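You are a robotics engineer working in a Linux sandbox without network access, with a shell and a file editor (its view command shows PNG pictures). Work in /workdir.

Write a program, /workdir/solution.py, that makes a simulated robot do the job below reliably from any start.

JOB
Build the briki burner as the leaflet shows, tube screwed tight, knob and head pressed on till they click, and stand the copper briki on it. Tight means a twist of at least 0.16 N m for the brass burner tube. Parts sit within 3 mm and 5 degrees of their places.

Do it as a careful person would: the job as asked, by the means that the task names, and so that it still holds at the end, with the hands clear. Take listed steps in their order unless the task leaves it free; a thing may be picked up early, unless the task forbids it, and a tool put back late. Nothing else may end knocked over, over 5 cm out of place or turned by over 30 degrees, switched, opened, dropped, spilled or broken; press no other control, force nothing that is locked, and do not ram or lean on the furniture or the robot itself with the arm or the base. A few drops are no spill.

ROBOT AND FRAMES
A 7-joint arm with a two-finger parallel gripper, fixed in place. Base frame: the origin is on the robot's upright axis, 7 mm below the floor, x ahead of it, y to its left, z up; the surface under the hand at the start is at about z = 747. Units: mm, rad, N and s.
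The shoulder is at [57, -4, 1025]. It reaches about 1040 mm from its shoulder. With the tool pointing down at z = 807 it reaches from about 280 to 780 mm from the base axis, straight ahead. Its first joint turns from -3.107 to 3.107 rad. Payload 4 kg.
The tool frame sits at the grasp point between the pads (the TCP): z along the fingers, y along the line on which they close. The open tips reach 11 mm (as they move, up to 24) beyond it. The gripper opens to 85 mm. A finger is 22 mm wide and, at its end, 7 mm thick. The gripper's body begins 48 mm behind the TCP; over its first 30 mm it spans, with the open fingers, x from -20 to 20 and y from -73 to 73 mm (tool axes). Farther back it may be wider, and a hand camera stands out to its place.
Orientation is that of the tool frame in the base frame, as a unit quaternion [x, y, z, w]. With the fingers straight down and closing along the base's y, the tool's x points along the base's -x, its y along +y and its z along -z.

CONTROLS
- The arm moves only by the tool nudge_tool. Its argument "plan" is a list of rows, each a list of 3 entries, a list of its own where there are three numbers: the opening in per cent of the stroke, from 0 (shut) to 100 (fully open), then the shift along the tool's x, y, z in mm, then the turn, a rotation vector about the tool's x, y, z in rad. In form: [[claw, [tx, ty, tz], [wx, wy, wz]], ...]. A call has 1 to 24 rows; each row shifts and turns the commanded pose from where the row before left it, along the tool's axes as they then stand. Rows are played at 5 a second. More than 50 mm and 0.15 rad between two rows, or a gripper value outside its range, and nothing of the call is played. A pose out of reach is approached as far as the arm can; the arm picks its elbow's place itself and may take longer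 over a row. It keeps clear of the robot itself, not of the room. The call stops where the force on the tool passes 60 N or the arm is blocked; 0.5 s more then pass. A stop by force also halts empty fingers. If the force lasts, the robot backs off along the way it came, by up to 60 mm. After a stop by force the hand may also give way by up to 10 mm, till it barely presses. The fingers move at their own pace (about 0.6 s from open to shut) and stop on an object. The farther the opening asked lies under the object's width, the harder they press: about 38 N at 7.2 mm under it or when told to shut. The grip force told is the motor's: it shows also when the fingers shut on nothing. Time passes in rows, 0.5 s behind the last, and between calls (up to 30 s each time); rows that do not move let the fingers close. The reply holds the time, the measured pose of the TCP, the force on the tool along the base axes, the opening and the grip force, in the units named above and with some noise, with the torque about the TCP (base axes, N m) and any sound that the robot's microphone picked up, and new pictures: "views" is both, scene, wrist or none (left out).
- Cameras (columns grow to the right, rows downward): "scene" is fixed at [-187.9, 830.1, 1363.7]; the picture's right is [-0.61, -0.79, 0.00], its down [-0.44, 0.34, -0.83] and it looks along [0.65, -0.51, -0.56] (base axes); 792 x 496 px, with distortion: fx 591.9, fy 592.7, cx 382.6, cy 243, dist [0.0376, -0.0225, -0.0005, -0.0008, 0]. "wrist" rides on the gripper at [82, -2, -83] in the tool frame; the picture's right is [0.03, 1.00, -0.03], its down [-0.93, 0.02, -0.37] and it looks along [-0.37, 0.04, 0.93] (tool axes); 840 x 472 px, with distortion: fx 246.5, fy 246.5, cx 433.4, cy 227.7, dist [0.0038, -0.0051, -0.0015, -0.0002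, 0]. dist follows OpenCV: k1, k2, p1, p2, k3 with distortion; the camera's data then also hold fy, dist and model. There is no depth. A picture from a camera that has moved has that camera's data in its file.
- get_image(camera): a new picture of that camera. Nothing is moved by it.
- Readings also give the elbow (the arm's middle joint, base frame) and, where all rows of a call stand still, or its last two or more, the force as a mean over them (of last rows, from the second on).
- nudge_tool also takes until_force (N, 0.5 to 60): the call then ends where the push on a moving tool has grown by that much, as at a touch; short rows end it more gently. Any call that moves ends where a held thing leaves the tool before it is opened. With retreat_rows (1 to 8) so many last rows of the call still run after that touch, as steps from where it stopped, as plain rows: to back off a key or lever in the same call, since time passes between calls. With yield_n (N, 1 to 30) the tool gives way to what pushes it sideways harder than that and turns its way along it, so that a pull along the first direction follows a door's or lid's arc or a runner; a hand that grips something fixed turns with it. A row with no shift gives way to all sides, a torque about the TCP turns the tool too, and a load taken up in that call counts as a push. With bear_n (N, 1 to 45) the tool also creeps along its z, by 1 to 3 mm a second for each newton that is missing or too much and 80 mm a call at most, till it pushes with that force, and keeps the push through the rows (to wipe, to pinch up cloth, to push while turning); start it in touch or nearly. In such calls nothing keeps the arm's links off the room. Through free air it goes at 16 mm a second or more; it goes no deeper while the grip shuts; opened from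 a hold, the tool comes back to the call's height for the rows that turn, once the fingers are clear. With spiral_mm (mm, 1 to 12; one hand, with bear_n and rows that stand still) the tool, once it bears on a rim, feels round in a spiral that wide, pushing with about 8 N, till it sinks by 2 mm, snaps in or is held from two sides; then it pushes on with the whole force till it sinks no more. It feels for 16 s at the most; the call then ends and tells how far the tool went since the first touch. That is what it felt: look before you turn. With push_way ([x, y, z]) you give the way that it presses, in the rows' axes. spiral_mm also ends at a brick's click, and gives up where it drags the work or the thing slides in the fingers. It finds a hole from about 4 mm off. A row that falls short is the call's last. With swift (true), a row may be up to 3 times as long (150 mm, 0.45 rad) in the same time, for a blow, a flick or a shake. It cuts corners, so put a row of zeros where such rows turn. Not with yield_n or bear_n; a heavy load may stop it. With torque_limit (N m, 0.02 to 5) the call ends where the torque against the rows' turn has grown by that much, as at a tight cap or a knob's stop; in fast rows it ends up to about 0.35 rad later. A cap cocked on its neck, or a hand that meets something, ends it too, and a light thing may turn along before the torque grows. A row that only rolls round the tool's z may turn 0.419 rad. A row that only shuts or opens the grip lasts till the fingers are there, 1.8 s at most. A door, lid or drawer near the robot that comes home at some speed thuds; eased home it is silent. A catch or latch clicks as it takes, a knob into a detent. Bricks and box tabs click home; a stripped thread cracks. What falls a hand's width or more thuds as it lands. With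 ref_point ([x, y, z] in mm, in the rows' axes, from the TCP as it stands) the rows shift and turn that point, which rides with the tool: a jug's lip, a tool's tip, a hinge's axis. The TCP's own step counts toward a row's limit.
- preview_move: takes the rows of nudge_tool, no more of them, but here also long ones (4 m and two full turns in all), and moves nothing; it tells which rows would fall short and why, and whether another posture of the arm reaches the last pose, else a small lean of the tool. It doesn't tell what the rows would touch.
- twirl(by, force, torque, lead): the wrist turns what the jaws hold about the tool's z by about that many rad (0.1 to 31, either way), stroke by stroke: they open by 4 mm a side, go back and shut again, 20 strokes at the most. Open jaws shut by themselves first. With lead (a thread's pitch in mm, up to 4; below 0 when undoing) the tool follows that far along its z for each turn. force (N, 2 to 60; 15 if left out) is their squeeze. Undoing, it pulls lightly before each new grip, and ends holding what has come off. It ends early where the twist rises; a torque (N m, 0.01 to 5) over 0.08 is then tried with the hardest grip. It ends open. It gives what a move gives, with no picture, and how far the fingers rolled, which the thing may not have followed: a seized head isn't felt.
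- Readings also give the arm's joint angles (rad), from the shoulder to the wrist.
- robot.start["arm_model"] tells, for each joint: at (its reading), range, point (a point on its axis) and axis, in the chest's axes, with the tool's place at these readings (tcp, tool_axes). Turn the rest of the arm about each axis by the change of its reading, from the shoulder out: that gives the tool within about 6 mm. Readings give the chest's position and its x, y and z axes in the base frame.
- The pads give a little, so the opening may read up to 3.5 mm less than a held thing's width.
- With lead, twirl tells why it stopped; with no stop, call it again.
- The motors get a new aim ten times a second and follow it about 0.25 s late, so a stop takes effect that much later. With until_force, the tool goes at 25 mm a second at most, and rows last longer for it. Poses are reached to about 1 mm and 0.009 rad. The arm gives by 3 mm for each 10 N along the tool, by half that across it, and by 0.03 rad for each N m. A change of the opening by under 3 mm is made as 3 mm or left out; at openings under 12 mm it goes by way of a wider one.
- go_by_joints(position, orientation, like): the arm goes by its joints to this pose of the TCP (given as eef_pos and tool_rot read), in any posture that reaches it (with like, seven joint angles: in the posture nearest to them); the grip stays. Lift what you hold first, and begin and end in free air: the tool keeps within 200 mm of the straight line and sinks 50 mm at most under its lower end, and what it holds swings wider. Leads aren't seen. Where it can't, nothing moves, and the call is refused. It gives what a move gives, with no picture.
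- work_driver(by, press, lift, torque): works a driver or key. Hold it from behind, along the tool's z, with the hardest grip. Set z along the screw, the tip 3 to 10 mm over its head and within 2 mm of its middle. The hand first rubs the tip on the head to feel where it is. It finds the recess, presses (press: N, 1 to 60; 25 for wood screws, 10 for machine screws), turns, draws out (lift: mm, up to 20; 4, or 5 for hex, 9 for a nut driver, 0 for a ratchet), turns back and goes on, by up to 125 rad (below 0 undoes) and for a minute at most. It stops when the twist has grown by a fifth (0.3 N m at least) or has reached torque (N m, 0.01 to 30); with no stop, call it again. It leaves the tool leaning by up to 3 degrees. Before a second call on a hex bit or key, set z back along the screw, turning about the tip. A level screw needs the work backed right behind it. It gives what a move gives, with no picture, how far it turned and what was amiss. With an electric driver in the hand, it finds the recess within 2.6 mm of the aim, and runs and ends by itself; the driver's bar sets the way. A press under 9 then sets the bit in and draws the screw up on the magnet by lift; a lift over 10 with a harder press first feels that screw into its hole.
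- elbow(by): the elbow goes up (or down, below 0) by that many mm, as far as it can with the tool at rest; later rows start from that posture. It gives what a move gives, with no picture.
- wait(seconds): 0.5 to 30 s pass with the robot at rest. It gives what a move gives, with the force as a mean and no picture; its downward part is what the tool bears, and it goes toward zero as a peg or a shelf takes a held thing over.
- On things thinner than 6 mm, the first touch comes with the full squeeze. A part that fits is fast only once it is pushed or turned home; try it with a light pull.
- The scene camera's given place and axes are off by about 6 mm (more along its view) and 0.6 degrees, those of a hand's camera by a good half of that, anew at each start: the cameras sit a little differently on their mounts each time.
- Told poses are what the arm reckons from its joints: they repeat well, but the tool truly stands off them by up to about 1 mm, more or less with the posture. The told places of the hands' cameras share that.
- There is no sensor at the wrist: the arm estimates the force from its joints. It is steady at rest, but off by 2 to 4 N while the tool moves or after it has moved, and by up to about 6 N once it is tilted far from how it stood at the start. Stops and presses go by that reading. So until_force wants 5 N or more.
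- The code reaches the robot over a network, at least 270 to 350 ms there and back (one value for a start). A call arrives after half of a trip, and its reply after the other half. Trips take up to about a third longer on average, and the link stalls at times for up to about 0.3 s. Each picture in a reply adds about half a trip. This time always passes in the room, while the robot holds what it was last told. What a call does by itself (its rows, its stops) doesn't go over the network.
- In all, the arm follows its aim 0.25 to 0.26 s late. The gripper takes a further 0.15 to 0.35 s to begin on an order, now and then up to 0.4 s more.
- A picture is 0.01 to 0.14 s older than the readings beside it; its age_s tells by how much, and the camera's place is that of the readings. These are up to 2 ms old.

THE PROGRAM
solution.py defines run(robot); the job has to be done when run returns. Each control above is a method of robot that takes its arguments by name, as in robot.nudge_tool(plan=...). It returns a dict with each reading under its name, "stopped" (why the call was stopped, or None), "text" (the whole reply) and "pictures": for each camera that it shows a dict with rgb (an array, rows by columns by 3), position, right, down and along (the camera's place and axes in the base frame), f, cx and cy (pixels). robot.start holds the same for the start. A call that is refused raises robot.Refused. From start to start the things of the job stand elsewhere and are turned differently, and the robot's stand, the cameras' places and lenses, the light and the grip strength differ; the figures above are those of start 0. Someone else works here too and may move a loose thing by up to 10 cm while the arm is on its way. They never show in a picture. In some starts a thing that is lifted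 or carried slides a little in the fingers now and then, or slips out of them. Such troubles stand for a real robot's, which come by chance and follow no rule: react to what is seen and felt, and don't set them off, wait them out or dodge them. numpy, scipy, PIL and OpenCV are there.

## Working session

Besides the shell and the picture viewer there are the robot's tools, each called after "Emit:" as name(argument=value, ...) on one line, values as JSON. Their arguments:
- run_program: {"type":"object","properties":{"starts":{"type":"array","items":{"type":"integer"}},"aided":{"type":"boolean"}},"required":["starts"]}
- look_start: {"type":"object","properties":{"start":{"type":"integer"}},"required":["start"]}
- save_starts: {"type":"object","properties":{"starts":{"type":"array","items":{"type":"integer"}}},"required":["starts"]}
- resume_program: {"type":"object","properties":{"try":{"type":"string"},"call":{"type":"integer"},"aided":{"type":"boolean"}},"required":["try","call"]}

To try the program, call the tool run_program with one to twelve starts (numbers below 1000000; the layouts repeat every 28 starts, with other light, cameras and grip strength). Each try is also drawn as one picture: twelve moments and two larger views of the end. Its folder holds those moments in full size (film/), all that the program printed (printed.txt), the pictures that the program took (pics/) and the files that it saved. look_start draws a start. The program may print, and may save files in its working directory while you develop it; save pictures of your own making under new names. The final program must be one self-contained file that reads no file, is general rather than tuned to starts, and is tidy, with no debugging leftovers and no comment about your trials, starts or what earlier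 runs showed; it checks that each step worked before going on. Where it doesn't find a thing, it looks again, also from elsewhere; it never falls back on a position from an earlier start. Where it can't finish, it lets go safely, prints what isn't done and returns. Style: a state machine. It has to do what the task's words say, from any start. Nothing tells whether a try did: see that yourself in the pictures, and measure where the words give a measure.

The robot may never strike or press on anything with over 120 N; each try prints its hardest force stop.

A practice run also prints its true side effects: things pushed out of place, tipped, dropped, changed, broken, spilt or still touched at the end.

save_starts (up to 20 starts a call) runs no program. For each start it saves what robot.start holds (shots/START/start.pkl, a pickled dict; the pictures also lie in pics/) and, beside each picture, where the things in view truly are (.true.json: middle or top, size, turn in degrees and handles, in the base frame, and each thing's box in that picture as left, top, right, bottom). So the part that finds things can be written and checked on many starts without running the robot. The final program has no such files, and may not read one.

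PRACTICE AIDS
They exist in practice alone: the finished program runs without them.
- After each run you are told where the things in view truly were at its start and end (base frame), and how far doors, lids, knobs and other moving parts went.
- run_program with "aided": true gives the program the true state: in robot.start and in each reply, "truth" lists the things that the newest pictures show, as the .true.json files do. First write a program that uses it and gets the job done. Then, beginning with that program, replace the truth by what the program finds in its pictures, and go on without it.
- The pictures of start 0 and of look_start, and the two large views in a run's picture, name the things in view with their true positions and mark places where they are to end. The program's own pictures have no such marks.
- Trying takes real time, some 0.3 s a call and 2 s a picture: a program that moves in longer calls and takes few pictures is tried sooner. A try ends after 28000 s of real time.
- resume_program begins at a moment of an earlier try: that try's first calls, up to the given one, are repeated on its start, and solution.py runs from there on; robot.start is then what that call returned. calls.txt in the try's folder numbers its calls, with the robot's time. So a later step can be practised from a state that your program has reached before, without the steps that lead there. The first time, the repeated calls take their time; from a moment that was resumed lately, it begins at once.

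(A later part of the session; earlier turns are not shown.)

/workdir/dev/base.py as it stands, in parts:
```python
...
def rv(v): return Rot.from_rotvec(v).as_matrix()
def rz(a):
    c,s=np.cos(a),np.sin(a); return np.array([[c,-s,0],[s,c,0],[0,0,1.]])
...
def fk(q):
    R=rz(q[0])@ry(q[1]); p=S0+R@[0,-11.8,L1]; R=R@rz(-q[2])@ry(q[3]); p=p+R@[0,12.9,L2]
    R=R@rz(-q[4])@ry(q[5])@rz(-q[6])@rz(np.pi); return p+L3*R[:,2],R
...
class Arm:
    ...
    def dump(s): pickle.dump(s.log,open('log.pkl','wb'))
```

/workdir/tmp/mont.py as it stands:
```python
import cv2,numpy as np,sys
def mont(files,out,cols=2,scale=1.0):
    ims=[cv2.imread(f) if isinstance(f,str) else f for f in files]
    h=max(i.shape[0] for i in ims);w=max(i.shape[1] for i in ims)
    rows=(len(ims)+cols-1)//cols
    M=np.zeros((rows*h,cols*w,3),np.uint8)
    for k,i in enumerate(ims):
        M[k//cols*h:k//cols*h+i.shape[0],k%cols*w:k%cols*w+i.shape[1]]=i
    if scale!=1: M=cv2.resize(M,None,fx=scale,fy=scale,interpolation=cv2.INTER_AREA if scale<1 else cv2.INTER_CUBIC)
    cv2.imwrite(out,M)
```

Emit:
run_program(starts=[26], aided=true)

```text
start 26: the program ran to its end; ended at 291 s after 83 calls; force stops 0; side effects: none; picture: runs/006_start26/film.png
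truly, at the start (base frame, mm): blue burner tank middle [381.0, 321.0, 783.0], turned -166.0 degrees; steel wind shield middle [321.0, 540.0, 755.0], turned -143.0 degrees; black pot support middle [527.0, 177.0, 801.0], turned -59.0 degrees; black pot support middle [563.0, 198.0, 801.0], turned -59.0 degrees; black pot support middle [598.0, 219.0, 801.0], turned -59.0 degrees; copper briki middle [763.0, 189.0, 800.0], turned -32.0 degrees; black valve knob middle [271.0, 432.0, 757.0], turned -86.0 degrees; brass burner tube middle [463.0, 438.0, 759.0], turned -98.0 degrees; brass burner head middle [509.0, 501.0, 757.0], turned 44.0 degrees; small parts block middle [571.0, 184.0, 760.0], turned -59.0 degrees; blue trough lid middle [259.0, 611.0, 762.0], turned 45.0 degrees
truly, at the end (base frame, mm): blue burner tank middle [381.0, 321.0, 783.0], turned -166.0 degrees; steel wind shield middle [321.0, 540.0, 755.0], turned -143.0 degrees; black pot support middle [527.0, 177.0, 801.0], turned -59.0 degrees; black pot support middle [563.0, 198.0, 801.0], turned -59.0 degrees; black pot support middle [598.0, 219.0, 801.0], turned -59.0 degrees; copper briki middle [763.0, 189.0, 800.0], turned -32.0 degrees; black valve knob middle [271.0, 432.0, 757.0], turned -86.0 degrees; brass burner tube middle [463.0, 438.0, 759.0], turned -98.0 degrees; brass burner head middle [509.0, 501.0, 757.0], turned 44.0 degrees; small parts block middle [571.0, 184.0, 760.0], turned -59.0 degrees; briki burner leaflet middle [712.0, 509.0, 878.0], turned -48.0 degrees; tumbler middle [1014.0, 83.0, 793.0], turned -29.0 degrees
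.83  0.25  1.79 -2.55] stop None
      want [ 0.567  0.939  0.     0.83   0.27   1.794 -2.564] err [-0.041  0.382  0.1  ] [-0.001 -0.001 -0.001]
support t 272.9 p [543.8, 214.0, 861.8] F [1.4, -1.5, 0.3] T [0.42, 0.13, -0.06] w 85.1 0.0 q [ 0.58  1.    0.04  0.94  0.23  1.61 -2.59] stop None
      err [-0.141 -0.018 -0.145] [-0.001 -0.001 -0.001]
skip
 t 274.3 p [543.8, 214.0, 940.0] F [0.3, -1.5, 0.0] T [0.24, -0.04, 0.0] w 85.1 0.1 q [ 0.59  0.93  0.06  0.84  0.23  1.78 -2.54] stop None
      err [-0.141 -0.018  0.   ] [-0.001 -0.004 -0.003]
jump t 278.8 p [708.6, 238.5, 940.1] F [0.6, 0.2, -0.9] T [0.04, -0.12, 0.02] w 85.1 0.0 q [ 0.35  1.12 -0.03  0.31  0.02  1.71 -1.36] stop None
      want [ 0.35   1.126  0.     0.306 -0.     1.71  -1.35 ] err [-0.191  0.256  0.1  ] [-0.001 -0.002  0.002]
briki t 280.2 p [708.9, 237.8, 900.8] F [0.3, -0.7, 0.4] T [0.23, -0.09, -0.14] w 85.1 0.0 q [ 0.34  1.11 -0.03  0.47  0.02  1.56 -1.36] stop None
      err [ 0.109 -0.444 -0.2  ] [ 0.002 -0.001  0.002]
 t 281.7 p [708.6, 237.7, 939.7] F [-0.2, -0.7, 0.8] T [0.25, -0.25, 0.06] w 85.1 0.2 q [ 0.35  1.12 -0.02  0.31  0.02  1.7  -1.36] stop None
      err [-0.191 -0.544 -0.3  ] [ 0.002 -0.001  0.002]
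no ik [740.145 187.104 940.   ]
skip
skip
grip t 283.1 p [708.6, 237.7, 939.6] F [-0.2, -0.5, 1.3] T [0.23, -0.2, 0.13] w 60.0 0.0 q [ 0.35  1.12 -0.02  0.31  0.02  1.7  -1.36] stop None
      err [-0.191 -0.544 -0.4  ] [ 0.002 -0.001  0.002]
grip t 284.7 p [708.6, 237.7, 939.7] F [-0.2, -0.5, 1.2] T [0.23, -0.19, 0.12] w 40.5 0.1 q [ 0.35  1.12 -0.02  0.31  0.02  1.7  -1.36] stop None
      err [-0.191 -0.544 -0.3  ] [ 0.002 -0.001  0.002]
grip t 286.3 p [708.6, 237.7, 939.6] F [-0.3, -0.5, 1.2] T [0.24, -0.2, 0.12] w 20.5 0.1 q [ 0.35  1.12 -0.02  0.31  0.02  1.7  -1.36] stop None
      err [-0.191 -0.544 -0.4  ] [ 0.002 -0.001  0.002]
grip t 287.9 p [708.6, 237.7, 939.6] F [-0.3, -0.5, 1.2] T [0.23, -0.2, 0.11] w 6.4 0.1 q [ 0.35  1.12 -0.02  0.31  0.02  1.7  -1.36] stop None
      err [-0.191 -0.544 -0.4  ] [ 0.002 -0.001  0.002]
grip t 289.5 p [708.6, 237.7, 939.6] F [-0.3, -0.4, 1.3] T [0.22, -0.21, 0.13] w 0.0 25.9 q [ 0.35  1.12 -0.02  0.31  0.02  1.7  -1.36] stop None
      err [-0.191 -0.544 -0.4  ] [ 0.002 -0.001  0.002]
taken
would fall short: row 1, 2, 3 (row 1: joint 4 at its end (1 is at the shoulder); short by 18.0 mm and 0.0 rad; no clear posture reaches the last pose from here; it does with the tool turned by [0.227, -0.14, 0.0] rad about the base axes)
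```

```bash
cd /workdir/tmp; head -24 ../runs/006_start26/printed.txt | cut -c1-200; cat > ld.py <<'E'
import pickle,cv2,numpy as np
from mont import mont
def load(run):
    import glob
    d=glob.glob('/workdir/runs/%s*'%run)[0]
    return pickle.load(open(d+'/log.pkl','rb'))
def pics(L,cam='wrist'): return [(r['tag'],r['pictures'][cam],r) for r in L if cam in (r.get('pictures') or {})]
def bgr(p): return np.ascontiguousarray(p['rgb'][:,:,::-1])
E
python3 -c "
from ld import *
P=pics(load('006'))
print([(i,t) for i,(t,p,r) in enumerate(P)])
mont([bgr(P[i][1]) for i in (1,3,6,7,8,12)],'a.jpg',2)
"
```

```text
 t 0.9 p [361.7, 283.8, 1018.6] F [0.0, 0.1, -0.1] T [-0.04, 0.09, 0.0] w 85.1 0.2 q [ 0.67  0.28 -0.11  1.61  0.03  1.24  2.35] stop None
      err [-0.1  0.2  0. ] [ 0.     0.    -0.002]
jump t 16.2 p [391.2, 364.8, 940.0] F [0.7, 0.7, 0.4] T [-0.1, 0.07, 0.01] w 85.1 0.1 q [ 0.86  0.52  0.04  1.51 -0.03  1.11 -2.61] stop None
      want [ 0.831  0.526  0.     1.505 -0.     1.111 -2.631] err [-0.024 -0.023  0.   ] [-0.002 -0.001 -0.003]
tank t 18.0 p [391.2, 364.4, 845.3] F [1.6, 0.6, 0.3] T [-0.01, 0.09, -0.13] w 85.1 0.0 q [ 0.84  0.65  0.02  1.64 -0.02  0.86 -2.61] stop None
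      err [-0.024 -0.423  0.3  ] [-0.002 -0.001 -0.003]
 t 19.8 p [391.3, 364.6, 940.8] F [0.8, 0.4, -0.4] T [-0.13, 0.06, 0.06] w 85.1 0.0 q [ 0.85  0.52  0.04  1.51 -0.02  1.11 -2.61] stop None
      err [ 0.076 -0.223  0.8  ] [-0.002 -0.001 -0.004]
jump t 24.0 p [343.8, 346.4, 940.0] F [1.1, -0.1, 0.1] T [0.12, 0.01, -0.01] w 85.1 0.1 q [ 0.87  0.43 -0.02  1.66  0.    1.05 -1.49] stop None
      want [ 0.882  0.432  0.     1.665 -0.     1.045 -1.482] err [-0.06  -0.009  0.   ] [-0.001 -0.004  0.003]
tank t 25.9 p [344.1, 346.3, 844.9] F [0.8, -0.8, 0.6] T [0.28, -0.04, -0.09] w 85.1 0.1 q [ 0.87  0.57 -0.01  1.79  0.    0.78 -1.48] stop None
      err [ 0.24  -0.109 -0.1  ] [-0.001 -0.004  0.003]
 t 27.6 p [343.8, 346.3, 940.2] F [1.2, 0.0, 0.4] T [0.07, 0.0, -0.08] w 85.1 0.1 q [ 0.87  0.43 -0.01  1.66  0.    1.05 -1.48] stop None
      err [-0.06  -0.109  0.2  ] [-0.001 -0.004  0.003]
jump t 32.3 p [344.3, 295.3, 940.5] F [1.6, 0.5, -0.9] T [-0.05, 0.24, -0.19] w 85.1 0.1 q [ 0.78  0.35 -0.03  1.79  0.01  1.   -0.21] stop None
      want [ 0.803  0.353  0.     1.79  -0.     0.998 -0.203] err [ 0.44  -0.291  0.5  ] [0.002 0.001 0.001]
tank t 34.1 p [343.4, 295.6, 844.9] F [0.8, 0.5, 0.0] T [-0.15, 0.0, -0.09] w 85.1 0.2 q [ 0.8   0.51  0.    1.92 -0.    0.71 -0.2 ] stop None
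      err [-0.46   0.009 -0.1  ] [0.002 0.001 0.001]
 t 35.7 p [343.5, 295.5, 940.5] F [0.5, 0.1, -0.4] T [0.0, -0.14, -0.05] w 85.1 0.0 q [ 0.8   0.35 -0.    1.79  0.    1.   -0.2 ] stop None
      err [-0.36  -0.091  0.5  ] [0.002 0.001 0.001]
jump t 40.5 p [390.8, 276.5, 940.1] F [-0.1, -1.1, 0.7] T [0.22, -0.23, 0.0] w 85.1 0.1 q [ 0.68  0.4  -0.02  1.72  0.01  1.02  1.1 ] stop None
      want [ 0.694  0.399  0.     1.718 -0.     1.024  1.106] err [-0.424 -0.677  0.1  ] [ 0.     0.    -0.003]
tank t 42.3 p [391.6, 276.8, 844.5] F [0.6, -0.1, 1.2] T [0.17, 0.06, -0.02] w 85.1 0.0 q [ 0.67  0.55 -0.03  1.85  0.02  0.75  1.09] stop None
      err [ 0.376 -0.377 -0.5  ] [ 0.     0.    -0.002]
[(0, 'start'), (1, 'tank'), (2, 'tank'), (3, 'tank'), (4, 'tank'), (5, 'tank'), (6, 'tank'), (7, 'tank'), (8, 'tank'), (9, 'tank'), (10, 'brass burner tube'), (11, 'brass burner tube'), (12, 'brass burner tube'), (13, 'brass burner head'), (14, 'brass burner head'), (15, 'brass burner head'), (16, 'steel wind shield'), (17, 'steel wind shield'), (18, 'steel wind shield'), (19, 'black valve knob'), (20, 'black valve knob'), (21, 'black valve knob'), (22, 'support'), (23, 'support'), (24, 'support'), (25, 'briki'), (26, 'grip'), (27, 'grip'), (28, 'grip'), (29, 'grip'), (30, 'grip'), (31, 'pic')]
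```

View /workdir/tmp/a.jpg

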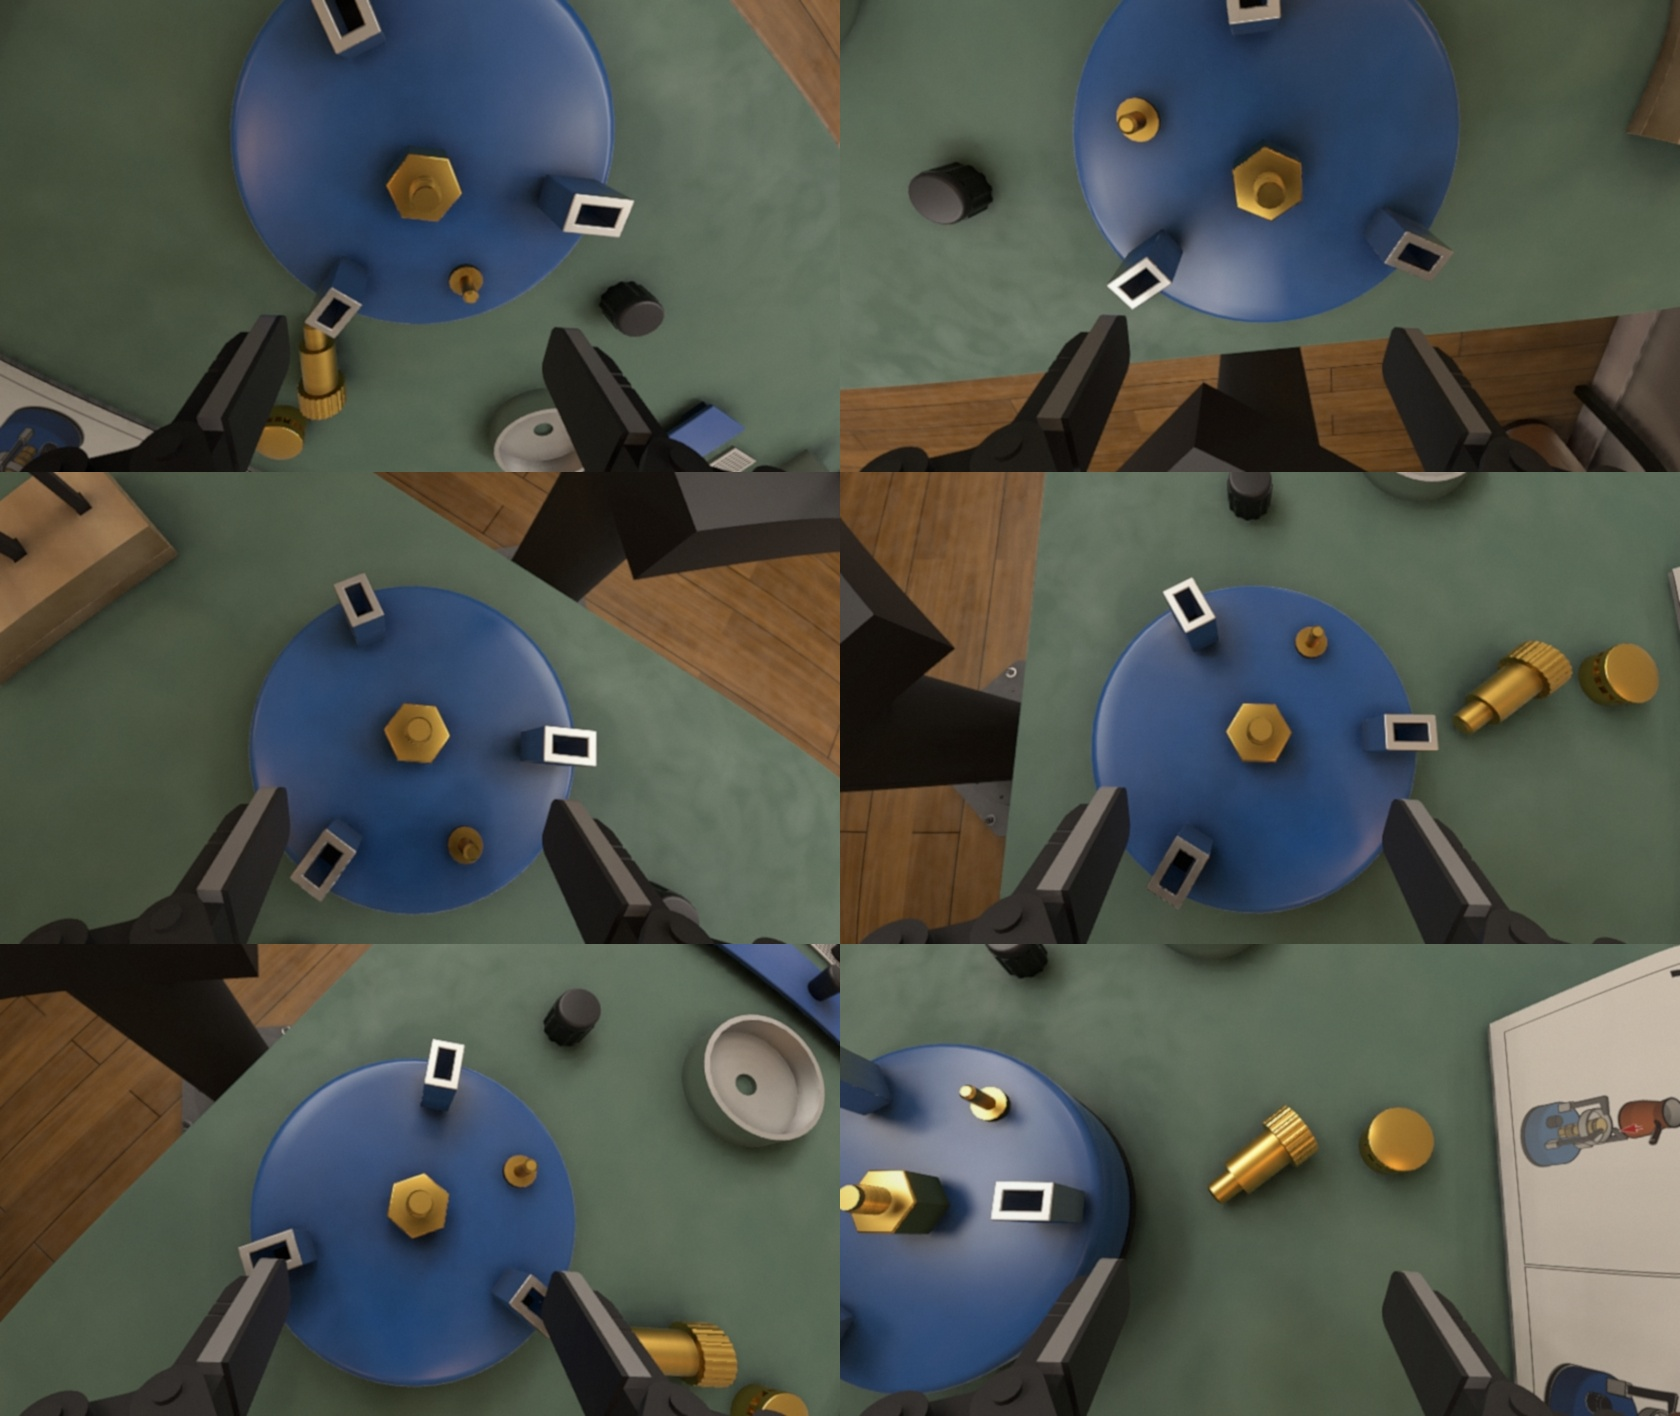

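```bash
cd /workdir/tmp; python3 -c "
from ld import *
P=pics(load('006'))
mont([bgr(P[i][1]) for i in (13,14,16,19,22,24,25,29)],'a.jpg',2)
"
```

```text
(no output)
```

View /workdir/tmp/a.jpg

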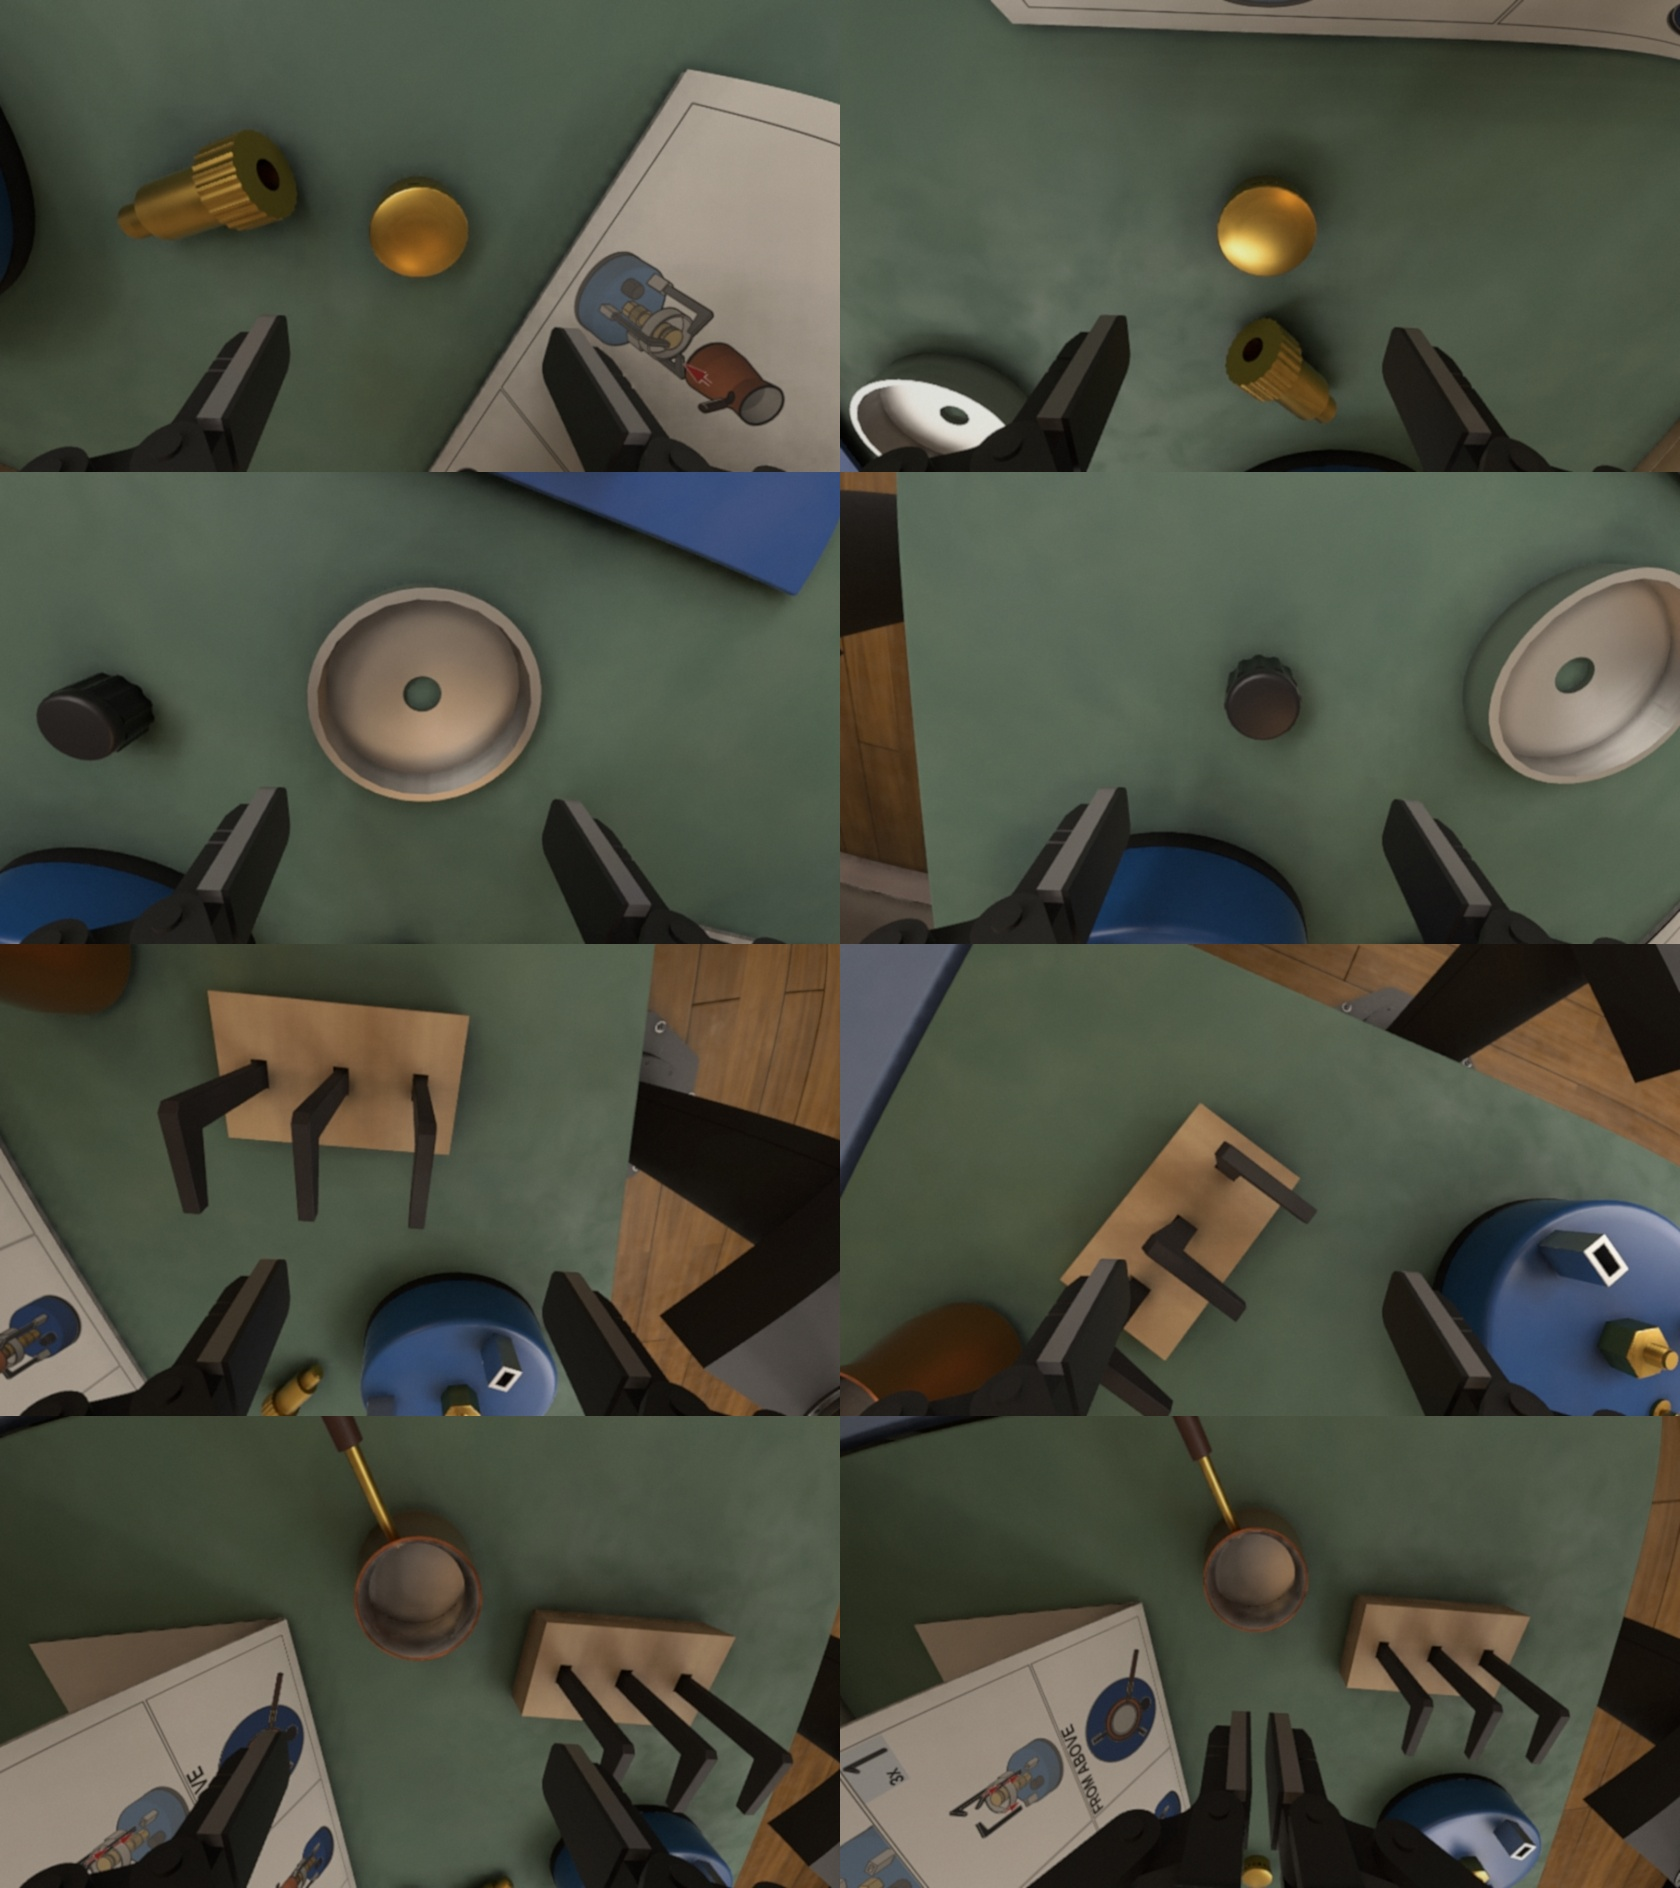

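```bash
cd /workdir; python3 -c "
import pickle,numpy as np
from scipy.spatial.transform import Rotation as Rot
np.set_printoptions(suppress=True,precision=3)
for i in list(range(28)):
    s=pickle.load(open(f'shots/{i}/start.pkl','rb'));p=s['pictures']['wrist'];R=Rot.from_quat(s['tool_rot']).as_matrix()
    print(i,p['f'],p.get('fy'),p['cx'],p['cy'],p.get('dist'),p.get('model'),p['rgb'].shape[:2],(R.T@(p['position']-s['eef_pos'])).round(0),s['pictures']['scene'].get('model'))
"; python3 -c "
import json,numpy as np
S={}
for i in range(28):
    d=json.load(open(f'shots/{i}/pics/000_scene.true.json'))['things']+json.load(open(f'shots/{i}/pics/000_wrist.true.json'))['things']
    b=[t for t in d if 'copper' in t['name']][0]
    s=d[0]['size'][0]/142
    for t in d: S.setdefault(t['name'],[]).append(list(np.array(t['size'])/s)+t['size'])
for k,v in S.items():
    v=np.array(v);print(k,len(v),v[:,:3].mean(0).round(2),v[:,:3].std(0).round(2),v[:,3:].min(0),v[:,3:].max(0))
"
```

```text
0 246.5 246.5 433.4 227.7 [ 0.004 -0.005 -0.002 -0.     0.   ] radial (472, 840) [ 82.  -3. -82.] radial
1 248.0 247.4 430.3 224.3 [-0.015 -0.001  0.001  0.001  0.   ] radial (472, 840) [ 80.   0. -79.] radial
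2 291.8 292.5 428.7 247.2 [-0.004 -0.009 -0.001  0.002  0.   ] radial (472, 840) [ 82.   0. -81.] radial
3 225.2 225.7 416.3 229.1 [-0.003  0.012  0.001 -0.001  0.   ] radial (472, 840) [ 82.   0. -79.] radial
4 232.0 232.1 407.6 232.1 [ 0.028  0.007  0.001 -0.     0.   ] radial (472, 840) [ 80.   2. -79.] radial
5 298.9 298.3 418.9 241.0 [-0.015 -0.008  0.002  0.     0.   ] radial (472, 840) [ 80.  -3. -84.] radial
6 265.0 264.5 433.5 229.6 [-0.026 -0.001  0.001  0.     0.   ] radial (472, 840) [ 75.   2. -80.] radial
7 239.2 238.6 445.2 233.8 [ 0.036  0.002 -0.001  0.001  0.   ] radial (472, 840) [ 78.  -3. -80.] radial
8 260.4 260.3 435.2 243.0 [ 0.003 -0.002  0.001  0.     0.   ] radial (472, 840) [ 79.  -0. -85.] radial
9 244.1 243.1 399.0 230.5 [-0.016  0.004 -0.001  0.002  0.   ] radial (472, 840) [ 81.  -5. -80.] radial
10 244.2 243.5 421.7 237.7 [-0.032  0.021 -0.001 -0.001  0.   ] radial (472, 840) [ 80.   4. -82.] radial
11 267.5 267.0 445.2 231.3 [-0.004 -0.003 -0.001 -0.002  0.   ] radial (472, 840) [ 85.   3. -82.] radial
12 275.0 275.8 421.5 238.7 [ 0.009 -0.01   0.    -0.001  0.   ] radial (472, 840) [ 84.   1. -82.] radial
13 265.3 265.1 434.9 235.1 [ 0.004 -0.005  0.001 -0.001  0.   ] radial (472, 840) [ 77.  -1. -78.] radial
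14 374.6 375.1 433.0 229.1 [-0.015 -0.02  -0.     0.002  0.   ] radial (472, 840) [ 78.   2. -82.] radial
15 206.4 207.0 407.8 237.0 [-0.031  0.009 -0.002 -0.     0.   ] radial (472, 840) [ 80.  -4. -82.] radial
16 230.2 230.0 434.8 223.4 [-0.038  0.015 -0.001 -0.002  0.   ] radial (472, 840) [ 83.  -3. -79.] radial
17 213.0 212.8 398.7 229.4 [-0.007  0.003  0.002 -0.001  0.   ] radial (472, 840) [ 82.  -2. -79.] radial
18 274.6 275.3 428.6 225.0 [ 0.018  0.021 -0.001 -0.001  0.   ] radial (472, 840) [ 82.  -5. -82.] radial
19 229.5 229.1 422.1 249.7 [ 0.019 -0.005 -0.    -0.001  0.   ] radial (472, 840) [ 78.  -4. -82.] radial
20 201.2 200.7 404.1 230.7 [ 0.007  0.002  0.    -0.     0.   ] radial (472, 840) [ 78.   4. -80.] radial
21 270.0 270.4 433.0 237.8 [-0.031 -0.     0.002  0.001  0.   ] radial (472, 840) [ 80.  -7. -85.] radial
22 221.0 221.8 423.5 229.5 [-0.029  0.013 -0.    -0.001  0.   ] radial (472, 840) [ 75.   2. -81.] radial
23 256.7 257.2 402.7 240.5 [-0.031  0.004 -0.001  0.     0.   ] radial (472, 840) [ 79.  -7. -86.] radial
24 263.3 262.3 406.7 240.6 [-0.033  0.01   0.002 -0.001  0.   ] radial (472, 840) [ 78.   2. -83.] radial
25 236.4 236.4 419.0 232.7 [-0.01   0.007 -0.001 -0.002  0.   ] radial (472, 840) [ 85.  -4. -86.] radial
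26 339.5 339.6 405.9 233.1 [ 0.039 -0.029  0.001 -0.002  0.   ] radial (472, 840) [ 79.  -6. -81.] radial
27 259.4 259.1 406.8 236.0 [-0.024 -0.001 -0.     0.001  0.   ] radial (472, 840) [ 82.  -1. -80.] radial
blue burner tank 56 [142. 142.  71.] [0.  0.  0.3] [132. 132.  66.] [153. 153.  77.]
steel wind shield 56 [76.23 76.23 15.89] [0.31 0.31 0.26] [71. 71. 15.] [82. 82. 17.]
black pot support 168 [39.96  5.99 90.88] [0.26 0.27 0.34] [37.  6. 85.] [43.  6. 98.]
copper briki 56 [156.65  73.71 103.96] [0.44 0.35 0.34] [146.  69.  97.] [169.  79. 112.]
black valve knob 56 [26.2  26.2  18.92] [0.25 0.25 0.32] [24. 24. 18.] [28. 28. 20.]
brass burner tube 56 [28.41 28.41 56.93] [0.25 0.25 0.33] [27. 27. 53.] [31. 31. 61.]
brass burner head 56 [34.06 34.06 18.92] [0.31 0.31 0.32] [32. 32. 18.] [37. 37. 20.]
small parts block 18 [ 69.78 119.86  26.26] [0.22 0.29 0.24] [ 65. 112.  24.] [ 75. 129.  28.]
green coffee pack 10 [88.31 50.12 39.4 ] [5.03 3.05 2.44] [85. 48. 37.] [91. 52. 41.]
tumbler 6 [81.44 79.41 93.66] [4.85 4.73 5.58] [80. 78. 92.] [80. 78. 92.]
brass thumb nut 36 [27.18 27.18 17.75] [1.97 1.97 1.01] [25. 25. 17.] [30. 30. 19.]
blue trough lid 28 [192.8   43.73  29.81] [7.04 1.6  1.09] [194.  44.  30.] [194.  44.  30.]
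batter sieve 20 [184.9   35.87  20.72] [10.74  2.01  1.39] [176.  34.  20.] [201.  39.  22.]
batter trough 16 [258.24  44.72  46.83] [16.45  2.84  2.95] [235.  41.  43.] [274.  47.  50.]
brass nozzle 18 [13.17 13.17 43.68] [0.82 0.82 1.94] [13. 13. 43.] [14. 14. 45.]
pepper mill 6 [ 55.61  55.61 178.74] [2.71 2.71 8.7 ] [ 56.  56. 180.] [ 56.  56. 180.]
```

```bash
cd /workdir
cat > dev/vis0.py <<'E'
import numpy as np, cv2
from scipy.optimize import least_squares
from scipy.spatial.transform import Rotation as Rot
exec(open('/workdir/dev/base.py').read())
class View:
    def __init__(s,p,r=None):
        s.rgb=p['rgb']; s.C0=np.array(p['position'],float); s.A0=np.array([p['right'],p['down'],p['along']],float)
        s.f=np.array([p['f'],p.get('fy',p['f'])]); s.c=np.array([p['cx'],p['cy']]); s.k=np.array(p.get('dist',[0]*5))
        s.img=cv2.GaussianBlur(s.rgb.astype(np.float32),(0,0),0.7); s.set(np.zeros(6)); s.r=r
    def set(s,h):
        s.C=s.C0+s.A0.T@h[:3]; s.A=rv(h[3:6]/100)@s.A0; s.df=1+(h[6]/100 if len(h)>6 else 0)
    def proj(s,X):
        Y=(X-s.C)@s.A.T; x,y=Y[...,0]/Y[...,2],Y[...,1]/Y[...,2]; r=x*x+y*y; k=s.k
        g=1+k[0]*r+k[1]*r*r
        return np.stack([x*g+2*k[2]*x*y+k[3]*(r+2*x*x),y*g+k[2]*(r+2*y*y)+2*k[3]*x*y],-1)*s.f*s.df+s.c
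    def ray(s,uv):
        K=np.array([[s.f[0],0,s.c[0]],[0,s.f[1],s.c[1]],[0,0,1]])
        n=cv2.undistortPoints(np.array(uv,float).reshape(-1,1,2),K,s.k).reshape(-1,2)
        return np.c_[n,np.ones(len(n))]@s.A
    def sample(s,uv,img=None):
        uv=uv.astype(np.float32)
        return cv2.remap(s.img if img is None else img,uv[...,0],uv[...,1],cv2.INTER_CUBIC,borderMode=cv2.BORDER_REPLICATE)
    def plane(s,o,ex,ey,xr,yr,res=0.2,grid=10):
        x=np.arange(xr[0],xr[1],res);y=np.arange(yr[1],yr[0],-res)
        im=s.sample(s.proj(o+x[None,:,None]*ex+y[:,None,None]*ey),s.rgb)[:,:,::-1].copy()
        im=(255*(im/255.)**0.7).astype(np.uint8); ov=im.copy()
        for g in range(-300,300,grid):
            i=int(round((g-xr[0])/res)); cv2.line(ov,(i,0),(i,9999),(255,255,255),1); cv2.putText(im,str(g),(i,10),0,.4,(0,255,255)); cv2.putText(ov,str(g),(i,10),0,.4,(0,255,255))
            i=int(round((yr[1]-g)/res)); cv2.line(ov,(0,i),(9999,i),(255,255,255),1); cv2.putText(im,str(g),(0,i),0,.4,(0,255,255)); cv2.putText(ov,str(g),(0,i),0,.4,(0,255,255))
        return cv2.addWeighted(im,.75,ov,.25,0)
def rect(a,b,z,x=0): return np.array([[x-a/2,-b/2,z],[x+a/2,-b/2,z],[x+a/2,b/2,z],[x-a/2,b/2,z]])
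def fitloops(views,loops,x0,nh,ranges=(8,5,3,2,2),h0=None):
    x=np.r_[x0,np.zeros(nh)]; n=len(x0)
    def pts(x):
        P=[];T=[]
        for L in loops(x[:n]):
            D=np.roll(L,-1,0)-L
            for t in ((.25,.42,.58,.75) if len(L)<8 else (0,)): P.append(L+t*D);T.append(D if len(L)<8 else np.roll(L,-1,0)-np.roll(L,1,0))
        return np.vstack(P),np.vstack(T)
    for R in ranges:
        P,T=pts(x); obs=[]
        for v in views:
            if nh: v.set(x[n:])
            u=v.proj(P); t=v.proj(P+T*.01)-u; t/=np.linalg.norm(t,axis=1)[:,None]; nn=np.c_[-t[:,1],t[:,0]]
            d=np.arange(-R-.5,R+.51,.1); S=v.sample(u[:,None]+nn[:,None]*d[None,:,None])
            g=np.linalg.norm(S[:,10:]-S[:,:-10],axis=2); k=g.argmax(1)
            ok=(g.max(1)>8)&(u>3).all(1)&(u<[836,468]).all(1)&(k>0)&(k<g.shape[1]-1)
            obs.append((ok,(u+nn*d[5:-5][k][:,None])[ok],nn[ok]))
        def res(x):
            P,_=pts(x); o=[]
            for v,(ok,m,nn) in zip(views,obs):
                if nh: v.set(x[n:])
                o.append(((v.proj(P[ok])-m)*nn).sum(1))
            return np.concatenate(o+[(x-np.r_[x0,np.zeros(nh)])*1e-3])
        r=least_squares(res,x,loss='cauchy',f_scale=max(.3,R/6)); x=r.x; res(x)
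    print('n',len(r.fun),'med',np.median(abs(r.fun)))
    return x
E
cd tmp; cat > g1.py <<'E'
from ld import *
exec(open('../dev/vis0.py').read())
P=pics(load('006'));V=[View(p,r) for t,p,r in P]
# hand-picked socket centres
obs={1:[(0,598,213),(1,334,312)],3:[(0,299,283),(1,579,257)],6:[(0,570,274),(1,323,391),(2,359,127)],7:[(0,349,133),(1,571,260),(2,340,398)],8:[(0,444,120)]}
obs={1:[(0,598,213),(1,334,312)],3:[(0,299,283),(2,579,257)],6:[(0,570,274),(1,323,391),(2,359,127)],7:[(0,349,133),(1,571,260),(2,340,398)],8:[(0,444,120)]}
def sock(x,k): a=x[3]-k*2*np.pi/3; return np.array([x[0]+x[4]*np.cos(a),x[1]+x[4]*np.sin(a),x[2]])
def res(x):
    o=[]
    for i,l in obs.items():
        V[i].set(x[5:])
        for k,u,v in l:o+=list(V[i].proj(sock(x,k))-[u,v])
    return np.r_[o,x[5:]*.05]
r=least_squares(res,np.r_[381,321,810,2.86,55,np.zeros(6)]);print(r.x,abs(r.fun).max())
h=r.x[5:]
for v in V: v.set(h); v.C0,v.A0=v.C,v.A
def loops(x):
    return [rect(a,b,0,x[4])@rz(x[3]+k*2*np.pi/3).T+x[:3] for k in range(3) for a,b in (x[5:7],x[7:9])]
for nh in (7,6):
    x=fitloops(V[1:10],loops,np.r_[r.x[:5],12.5,7.3,19,13.5],nh,(3,3,2,2));print(x)
for v in V: v.set(x[9:])
pickle.dump((x,[(v.C,v.A) for v in V]),open('cal26.pkl','wb'))
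s=0.98;o=np.r_[x[:2],747.];ims=[]
for i in (12,22,24,10):
    v=V[i];d=o-v.C;d[2]=0;d/=np.linalg.norm(d);ex=np.cross(d,[0,0,1])
    ims.append(v.plane(o,ex*s,np.array([0,0,s]),(-80,80),(0,100)))
mont(ims,'a.jpg',2)
E
python3 g1.py
```

```text
[381.508 320.825 817.959   2.857  55.277  -0.918  -2.537   6.556   0.772   1.573  -0.061] 1.5215506736233237
n 794 med 0.23892402082323433
[381.403 320.876 817.709   2.859  56.891  13.245   6.98   19.504  13.306  -1.585   1.418  -2.558  -1.143  -1.181   0.467  -0.182]
n 793 med 0.24417987223930926
[381.408 320.88  817.762   2.86   56.798  13.21    6.942  19.491  13.3    -1.595   1.484  -2.64   -1.182  -1.195   0.516]
```

View /workdir/tmp/a.jpg

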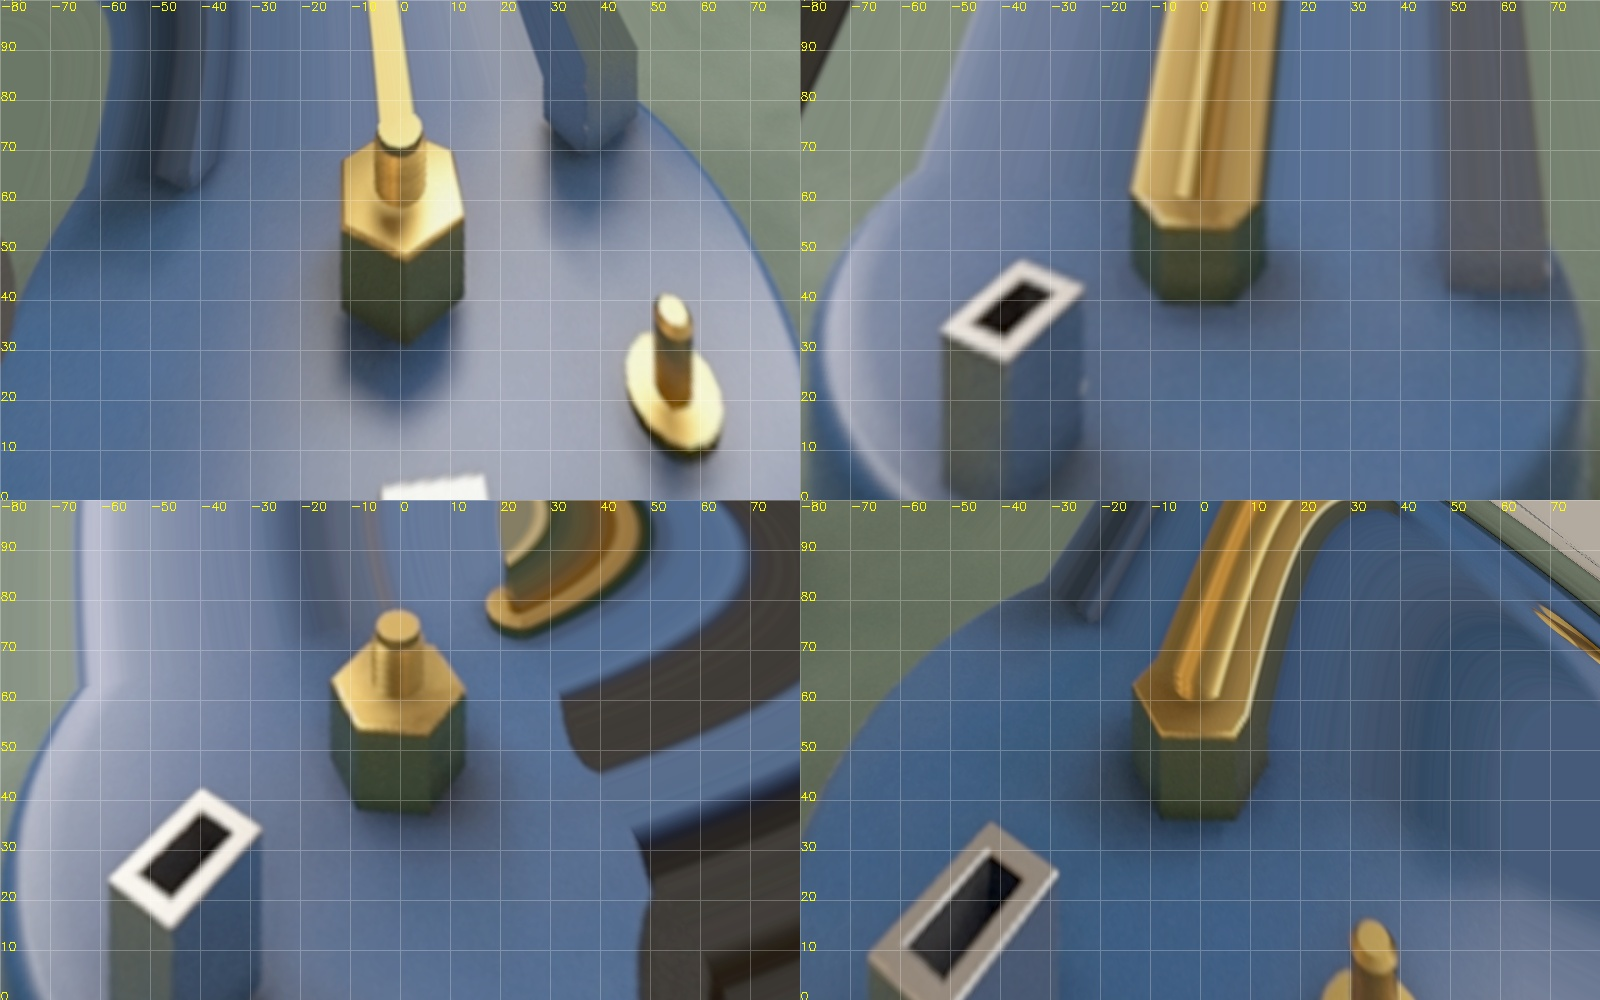

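```bash
cd /workdir/tmp; cat > g2.py <<'E'
from ld import *
exec(open('../dev/vis0.py').read())
P=pics(load('006'));V=[View(p,r) for t,p,r in P]
x,CA=pickle.load(open('cal26.pkl','rb'))
# per view per socket centre by local 2D shift fit
obs=[]
for i,v in enumerate(V[:26]):
    v.C,v.A=CA[i]
    for k in range(3):
        Rk=rz(x[3]+k*2*np.pi/3); c=Rk@[x[4],0,0]+x[:3]
        Y=v.A@(c-v.C)
        if Y[2]<0 or np.hypot(*Y[:2])/Y[2]>1.2: continue
        u0=v.proj(c)
        if not(25<u0[0]<815 and 25<u0[1]<450): continue
        Ls=[rect(a,b,0,x[4])@Rk.T+x[:3] for a,b in (x[5:7],x[7:9])]
        Pp=np.vstack([L+t*(np.roll(L,-1,0)-L) for L in Ls for t in np.linspace(.2,.8,7)]);T=np.vstack([(np.roll(L,-1,0)-L)*sg for L,sg in zip(Ls,(1,-1)) for t in range(7)])
        u=v.proj(Pp);t=v.proj(Pp+T*.01)-u;t/=np.linalg.norm(t,axis=1)[:,None];nn=np.c_[-t[:,1],t[:,0]]
        sh=np.zeros(2)
        for R in (3,2,2):
            d=np.arange(-R-.5,R+.51,.1);S=v.sample(u[:,None]+sh+nn[:,None]*d[None,:,None]).sum(2)
            g=S[:,10:]-S[:,:-10];kk=g.argmax(1);m=d[5:-5][kk]
            r=least_squares(lambda z:nn@z[:2]+z[2]-m,np.zeros(3),loss='cauchy',f_scale=.3);sh+=r.x[:2]
        q=np.percentile(abs(r.fun),85)
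        print(i,k,u0.round(0),sh.round(2),r.x[2].round(2),q.round(2))
        if q<.5: obs.append((i,k,u0+sh))
def run(name,nj,nf):
    def res(z):
        o=[]
        for i,k,u in obs:
            v=V[i];v.set(np.r_[z[5:11],z[11]*nf])
            if nj:
                q=np.array(v.r['joint angles']);p0,R0=fk(q);p1,R1=fk(q+np.r_[z[12:18],0]/1000);D=R1@R0.T
                v.C=p1+D@(v.C-p0);v.A=v.A@D.T
            o+=list(v.proj(rz(z[3]+k*2*np.pi/3)@[z[4],0,0]+z[:3])-u)
        return np.r_[o,z[5:]*.03]
    r=least_squares(res,np.r_[x[:5],np.zeros(13)]);print(name,r.x,'rms',r.fun[:-13].std());return r
run('h',0,0);run('hf',0,1);r=run('hj',1,0);run('hjf',1,1)
print(r.fun[:-13].reshape(-1,2).T)
E
python3 g2.py
```

```text
0 0 [480. 142.] [ 0.01 -0.82] -0.28 0.3
0 1 [388. 217.] [-0.16 -0.78] -0.26 0.27
0 2 [490. 250.] [-0.14 -0.82] -0.27 0.27
1 0 [598. 215.] [-0.43  0.63] 0.15 0.22
1 2 [333. 313.] [-0.19  0.05] -0.2 0.51
2 0 [461. 331.] [0.05 0.1 ] 0.12 0.3
2 1 [579.  51.] [ 0.34 -0.08] 0.26 0.52
2 2 [243. 148.] [-0.13 -0.18] -0.01 0.24
3 0 [298. 284.] [0.35 0.24] 0.33 0.38
3 1 [578. 257.] [0.67 0.08] -0.17 0.42
4 0 [259.  91.] [-0.57  0.4 ] 0.52 0.35
4 1 [417. 336.] [ 0.07 -0.06] -0.18 0.38
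4 2 [607. 108.] [0.1 0.2] 0.23 0.31
5 1 [268. 249.] [-0.17 -0.23] -0.04 0.3
5 2 [542. 296.] [-0.2  -0.48] -0.11 0.42
6 0 [570. 273.] [0.26 0.11] 0.2 0.2
6 1 [359. 127.] [-0.29 -0.03] -0.08 0.29
6 2 [323. 392.] [-0.26  0.27] -0.29 0.49
7 0 [349. 132.] [-0.23  0.02] 0.16 0.28
7 1 [337. 399.] [ 0.26 -0.26] -0.16 0.56
7 2 [571. 260.] [-0.18  0.07] -0.13 0.17
8 0 [444. 119.] [ 0.13 -0.01] 0.16 0.26
8 1 [269. 311.] [0.28 0.23] -0.06 0.82
8 2 [541. 362.] [-0.03  0.33] -0.19 1.34
9 0 [350. 184.] [-0.01  0.05] -0.14 0.39
9 1 [492. 169.] [-0.2   0.03] -0.23 0.3
9 2 [407.  34.] [-0.1   0.26] -0.26 0.19
10 2 [156. 242.] [-0.51  0.37] -0.23 0.18
11 2 [486. 414.] [0.56 0.53] -0.13 0.27
12 2 [182. 256.] [-0.52 -0.03] 0.42 0.31
22 1 [504. 435.] [ 0.79 -0.43] -0.25 0.29
24 1 [764. 317.] [ 1.8  -0.63] 0.03 0.38
h [381.381 320.845 817.806   2.858  56.716  -2.296  -1.277   4.041  -0.266   0.508   0.314   0.      0.      0.      0.      0.      0.      0.   ] rms 0.3091720532470479
hf [381.381 320.846 817.812   2.858  56.713  -2.282  -1.281   4.113  -0.263   0.519   0.314  -0.063   0.      0.      0.      0.      0.      0.   ] rms 0.3087590624826364
hj [381.099 321.513 817.724   2.859  56.723  -2.319  -1.319   4.048  -0.245   0.484   0.28    0.      0.006   0.257  -1.589  -0.28    0.255  -0.558] rms 0.25044374068190944
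hjf [381.098 321.575 817.88    2.859  56.709  -2.282  -1.344   4.299  -0.232   0.512   0.272  -0.201   0.014  -0.1    -1.703  -0.222   0.297  -0.555] rms 0.24629092148059467
[[ 0.028  0.235  0.145  0.413  0.015  0.011 -0.174 -0.476  0.264 -0.234 -0.381 -0.2   -0.101  0.182  0.23   0.323  0.192  0.018 -0.049  0.09   0.204  0.125 -0.244  0.006  0.157 -0.163 -0.285]
 [ 0.274  0.239  0.219 -0.715 -0.283  0.043 -0.176  0.091 -0.043  0.165  0.065  0.35   0.374  0.116 -0.112  0.188 -0.161 -0.329 -0.272 -0.241 -0.207 -0.409  0.31  -0.267  0.276  0.266  0.343]]
```

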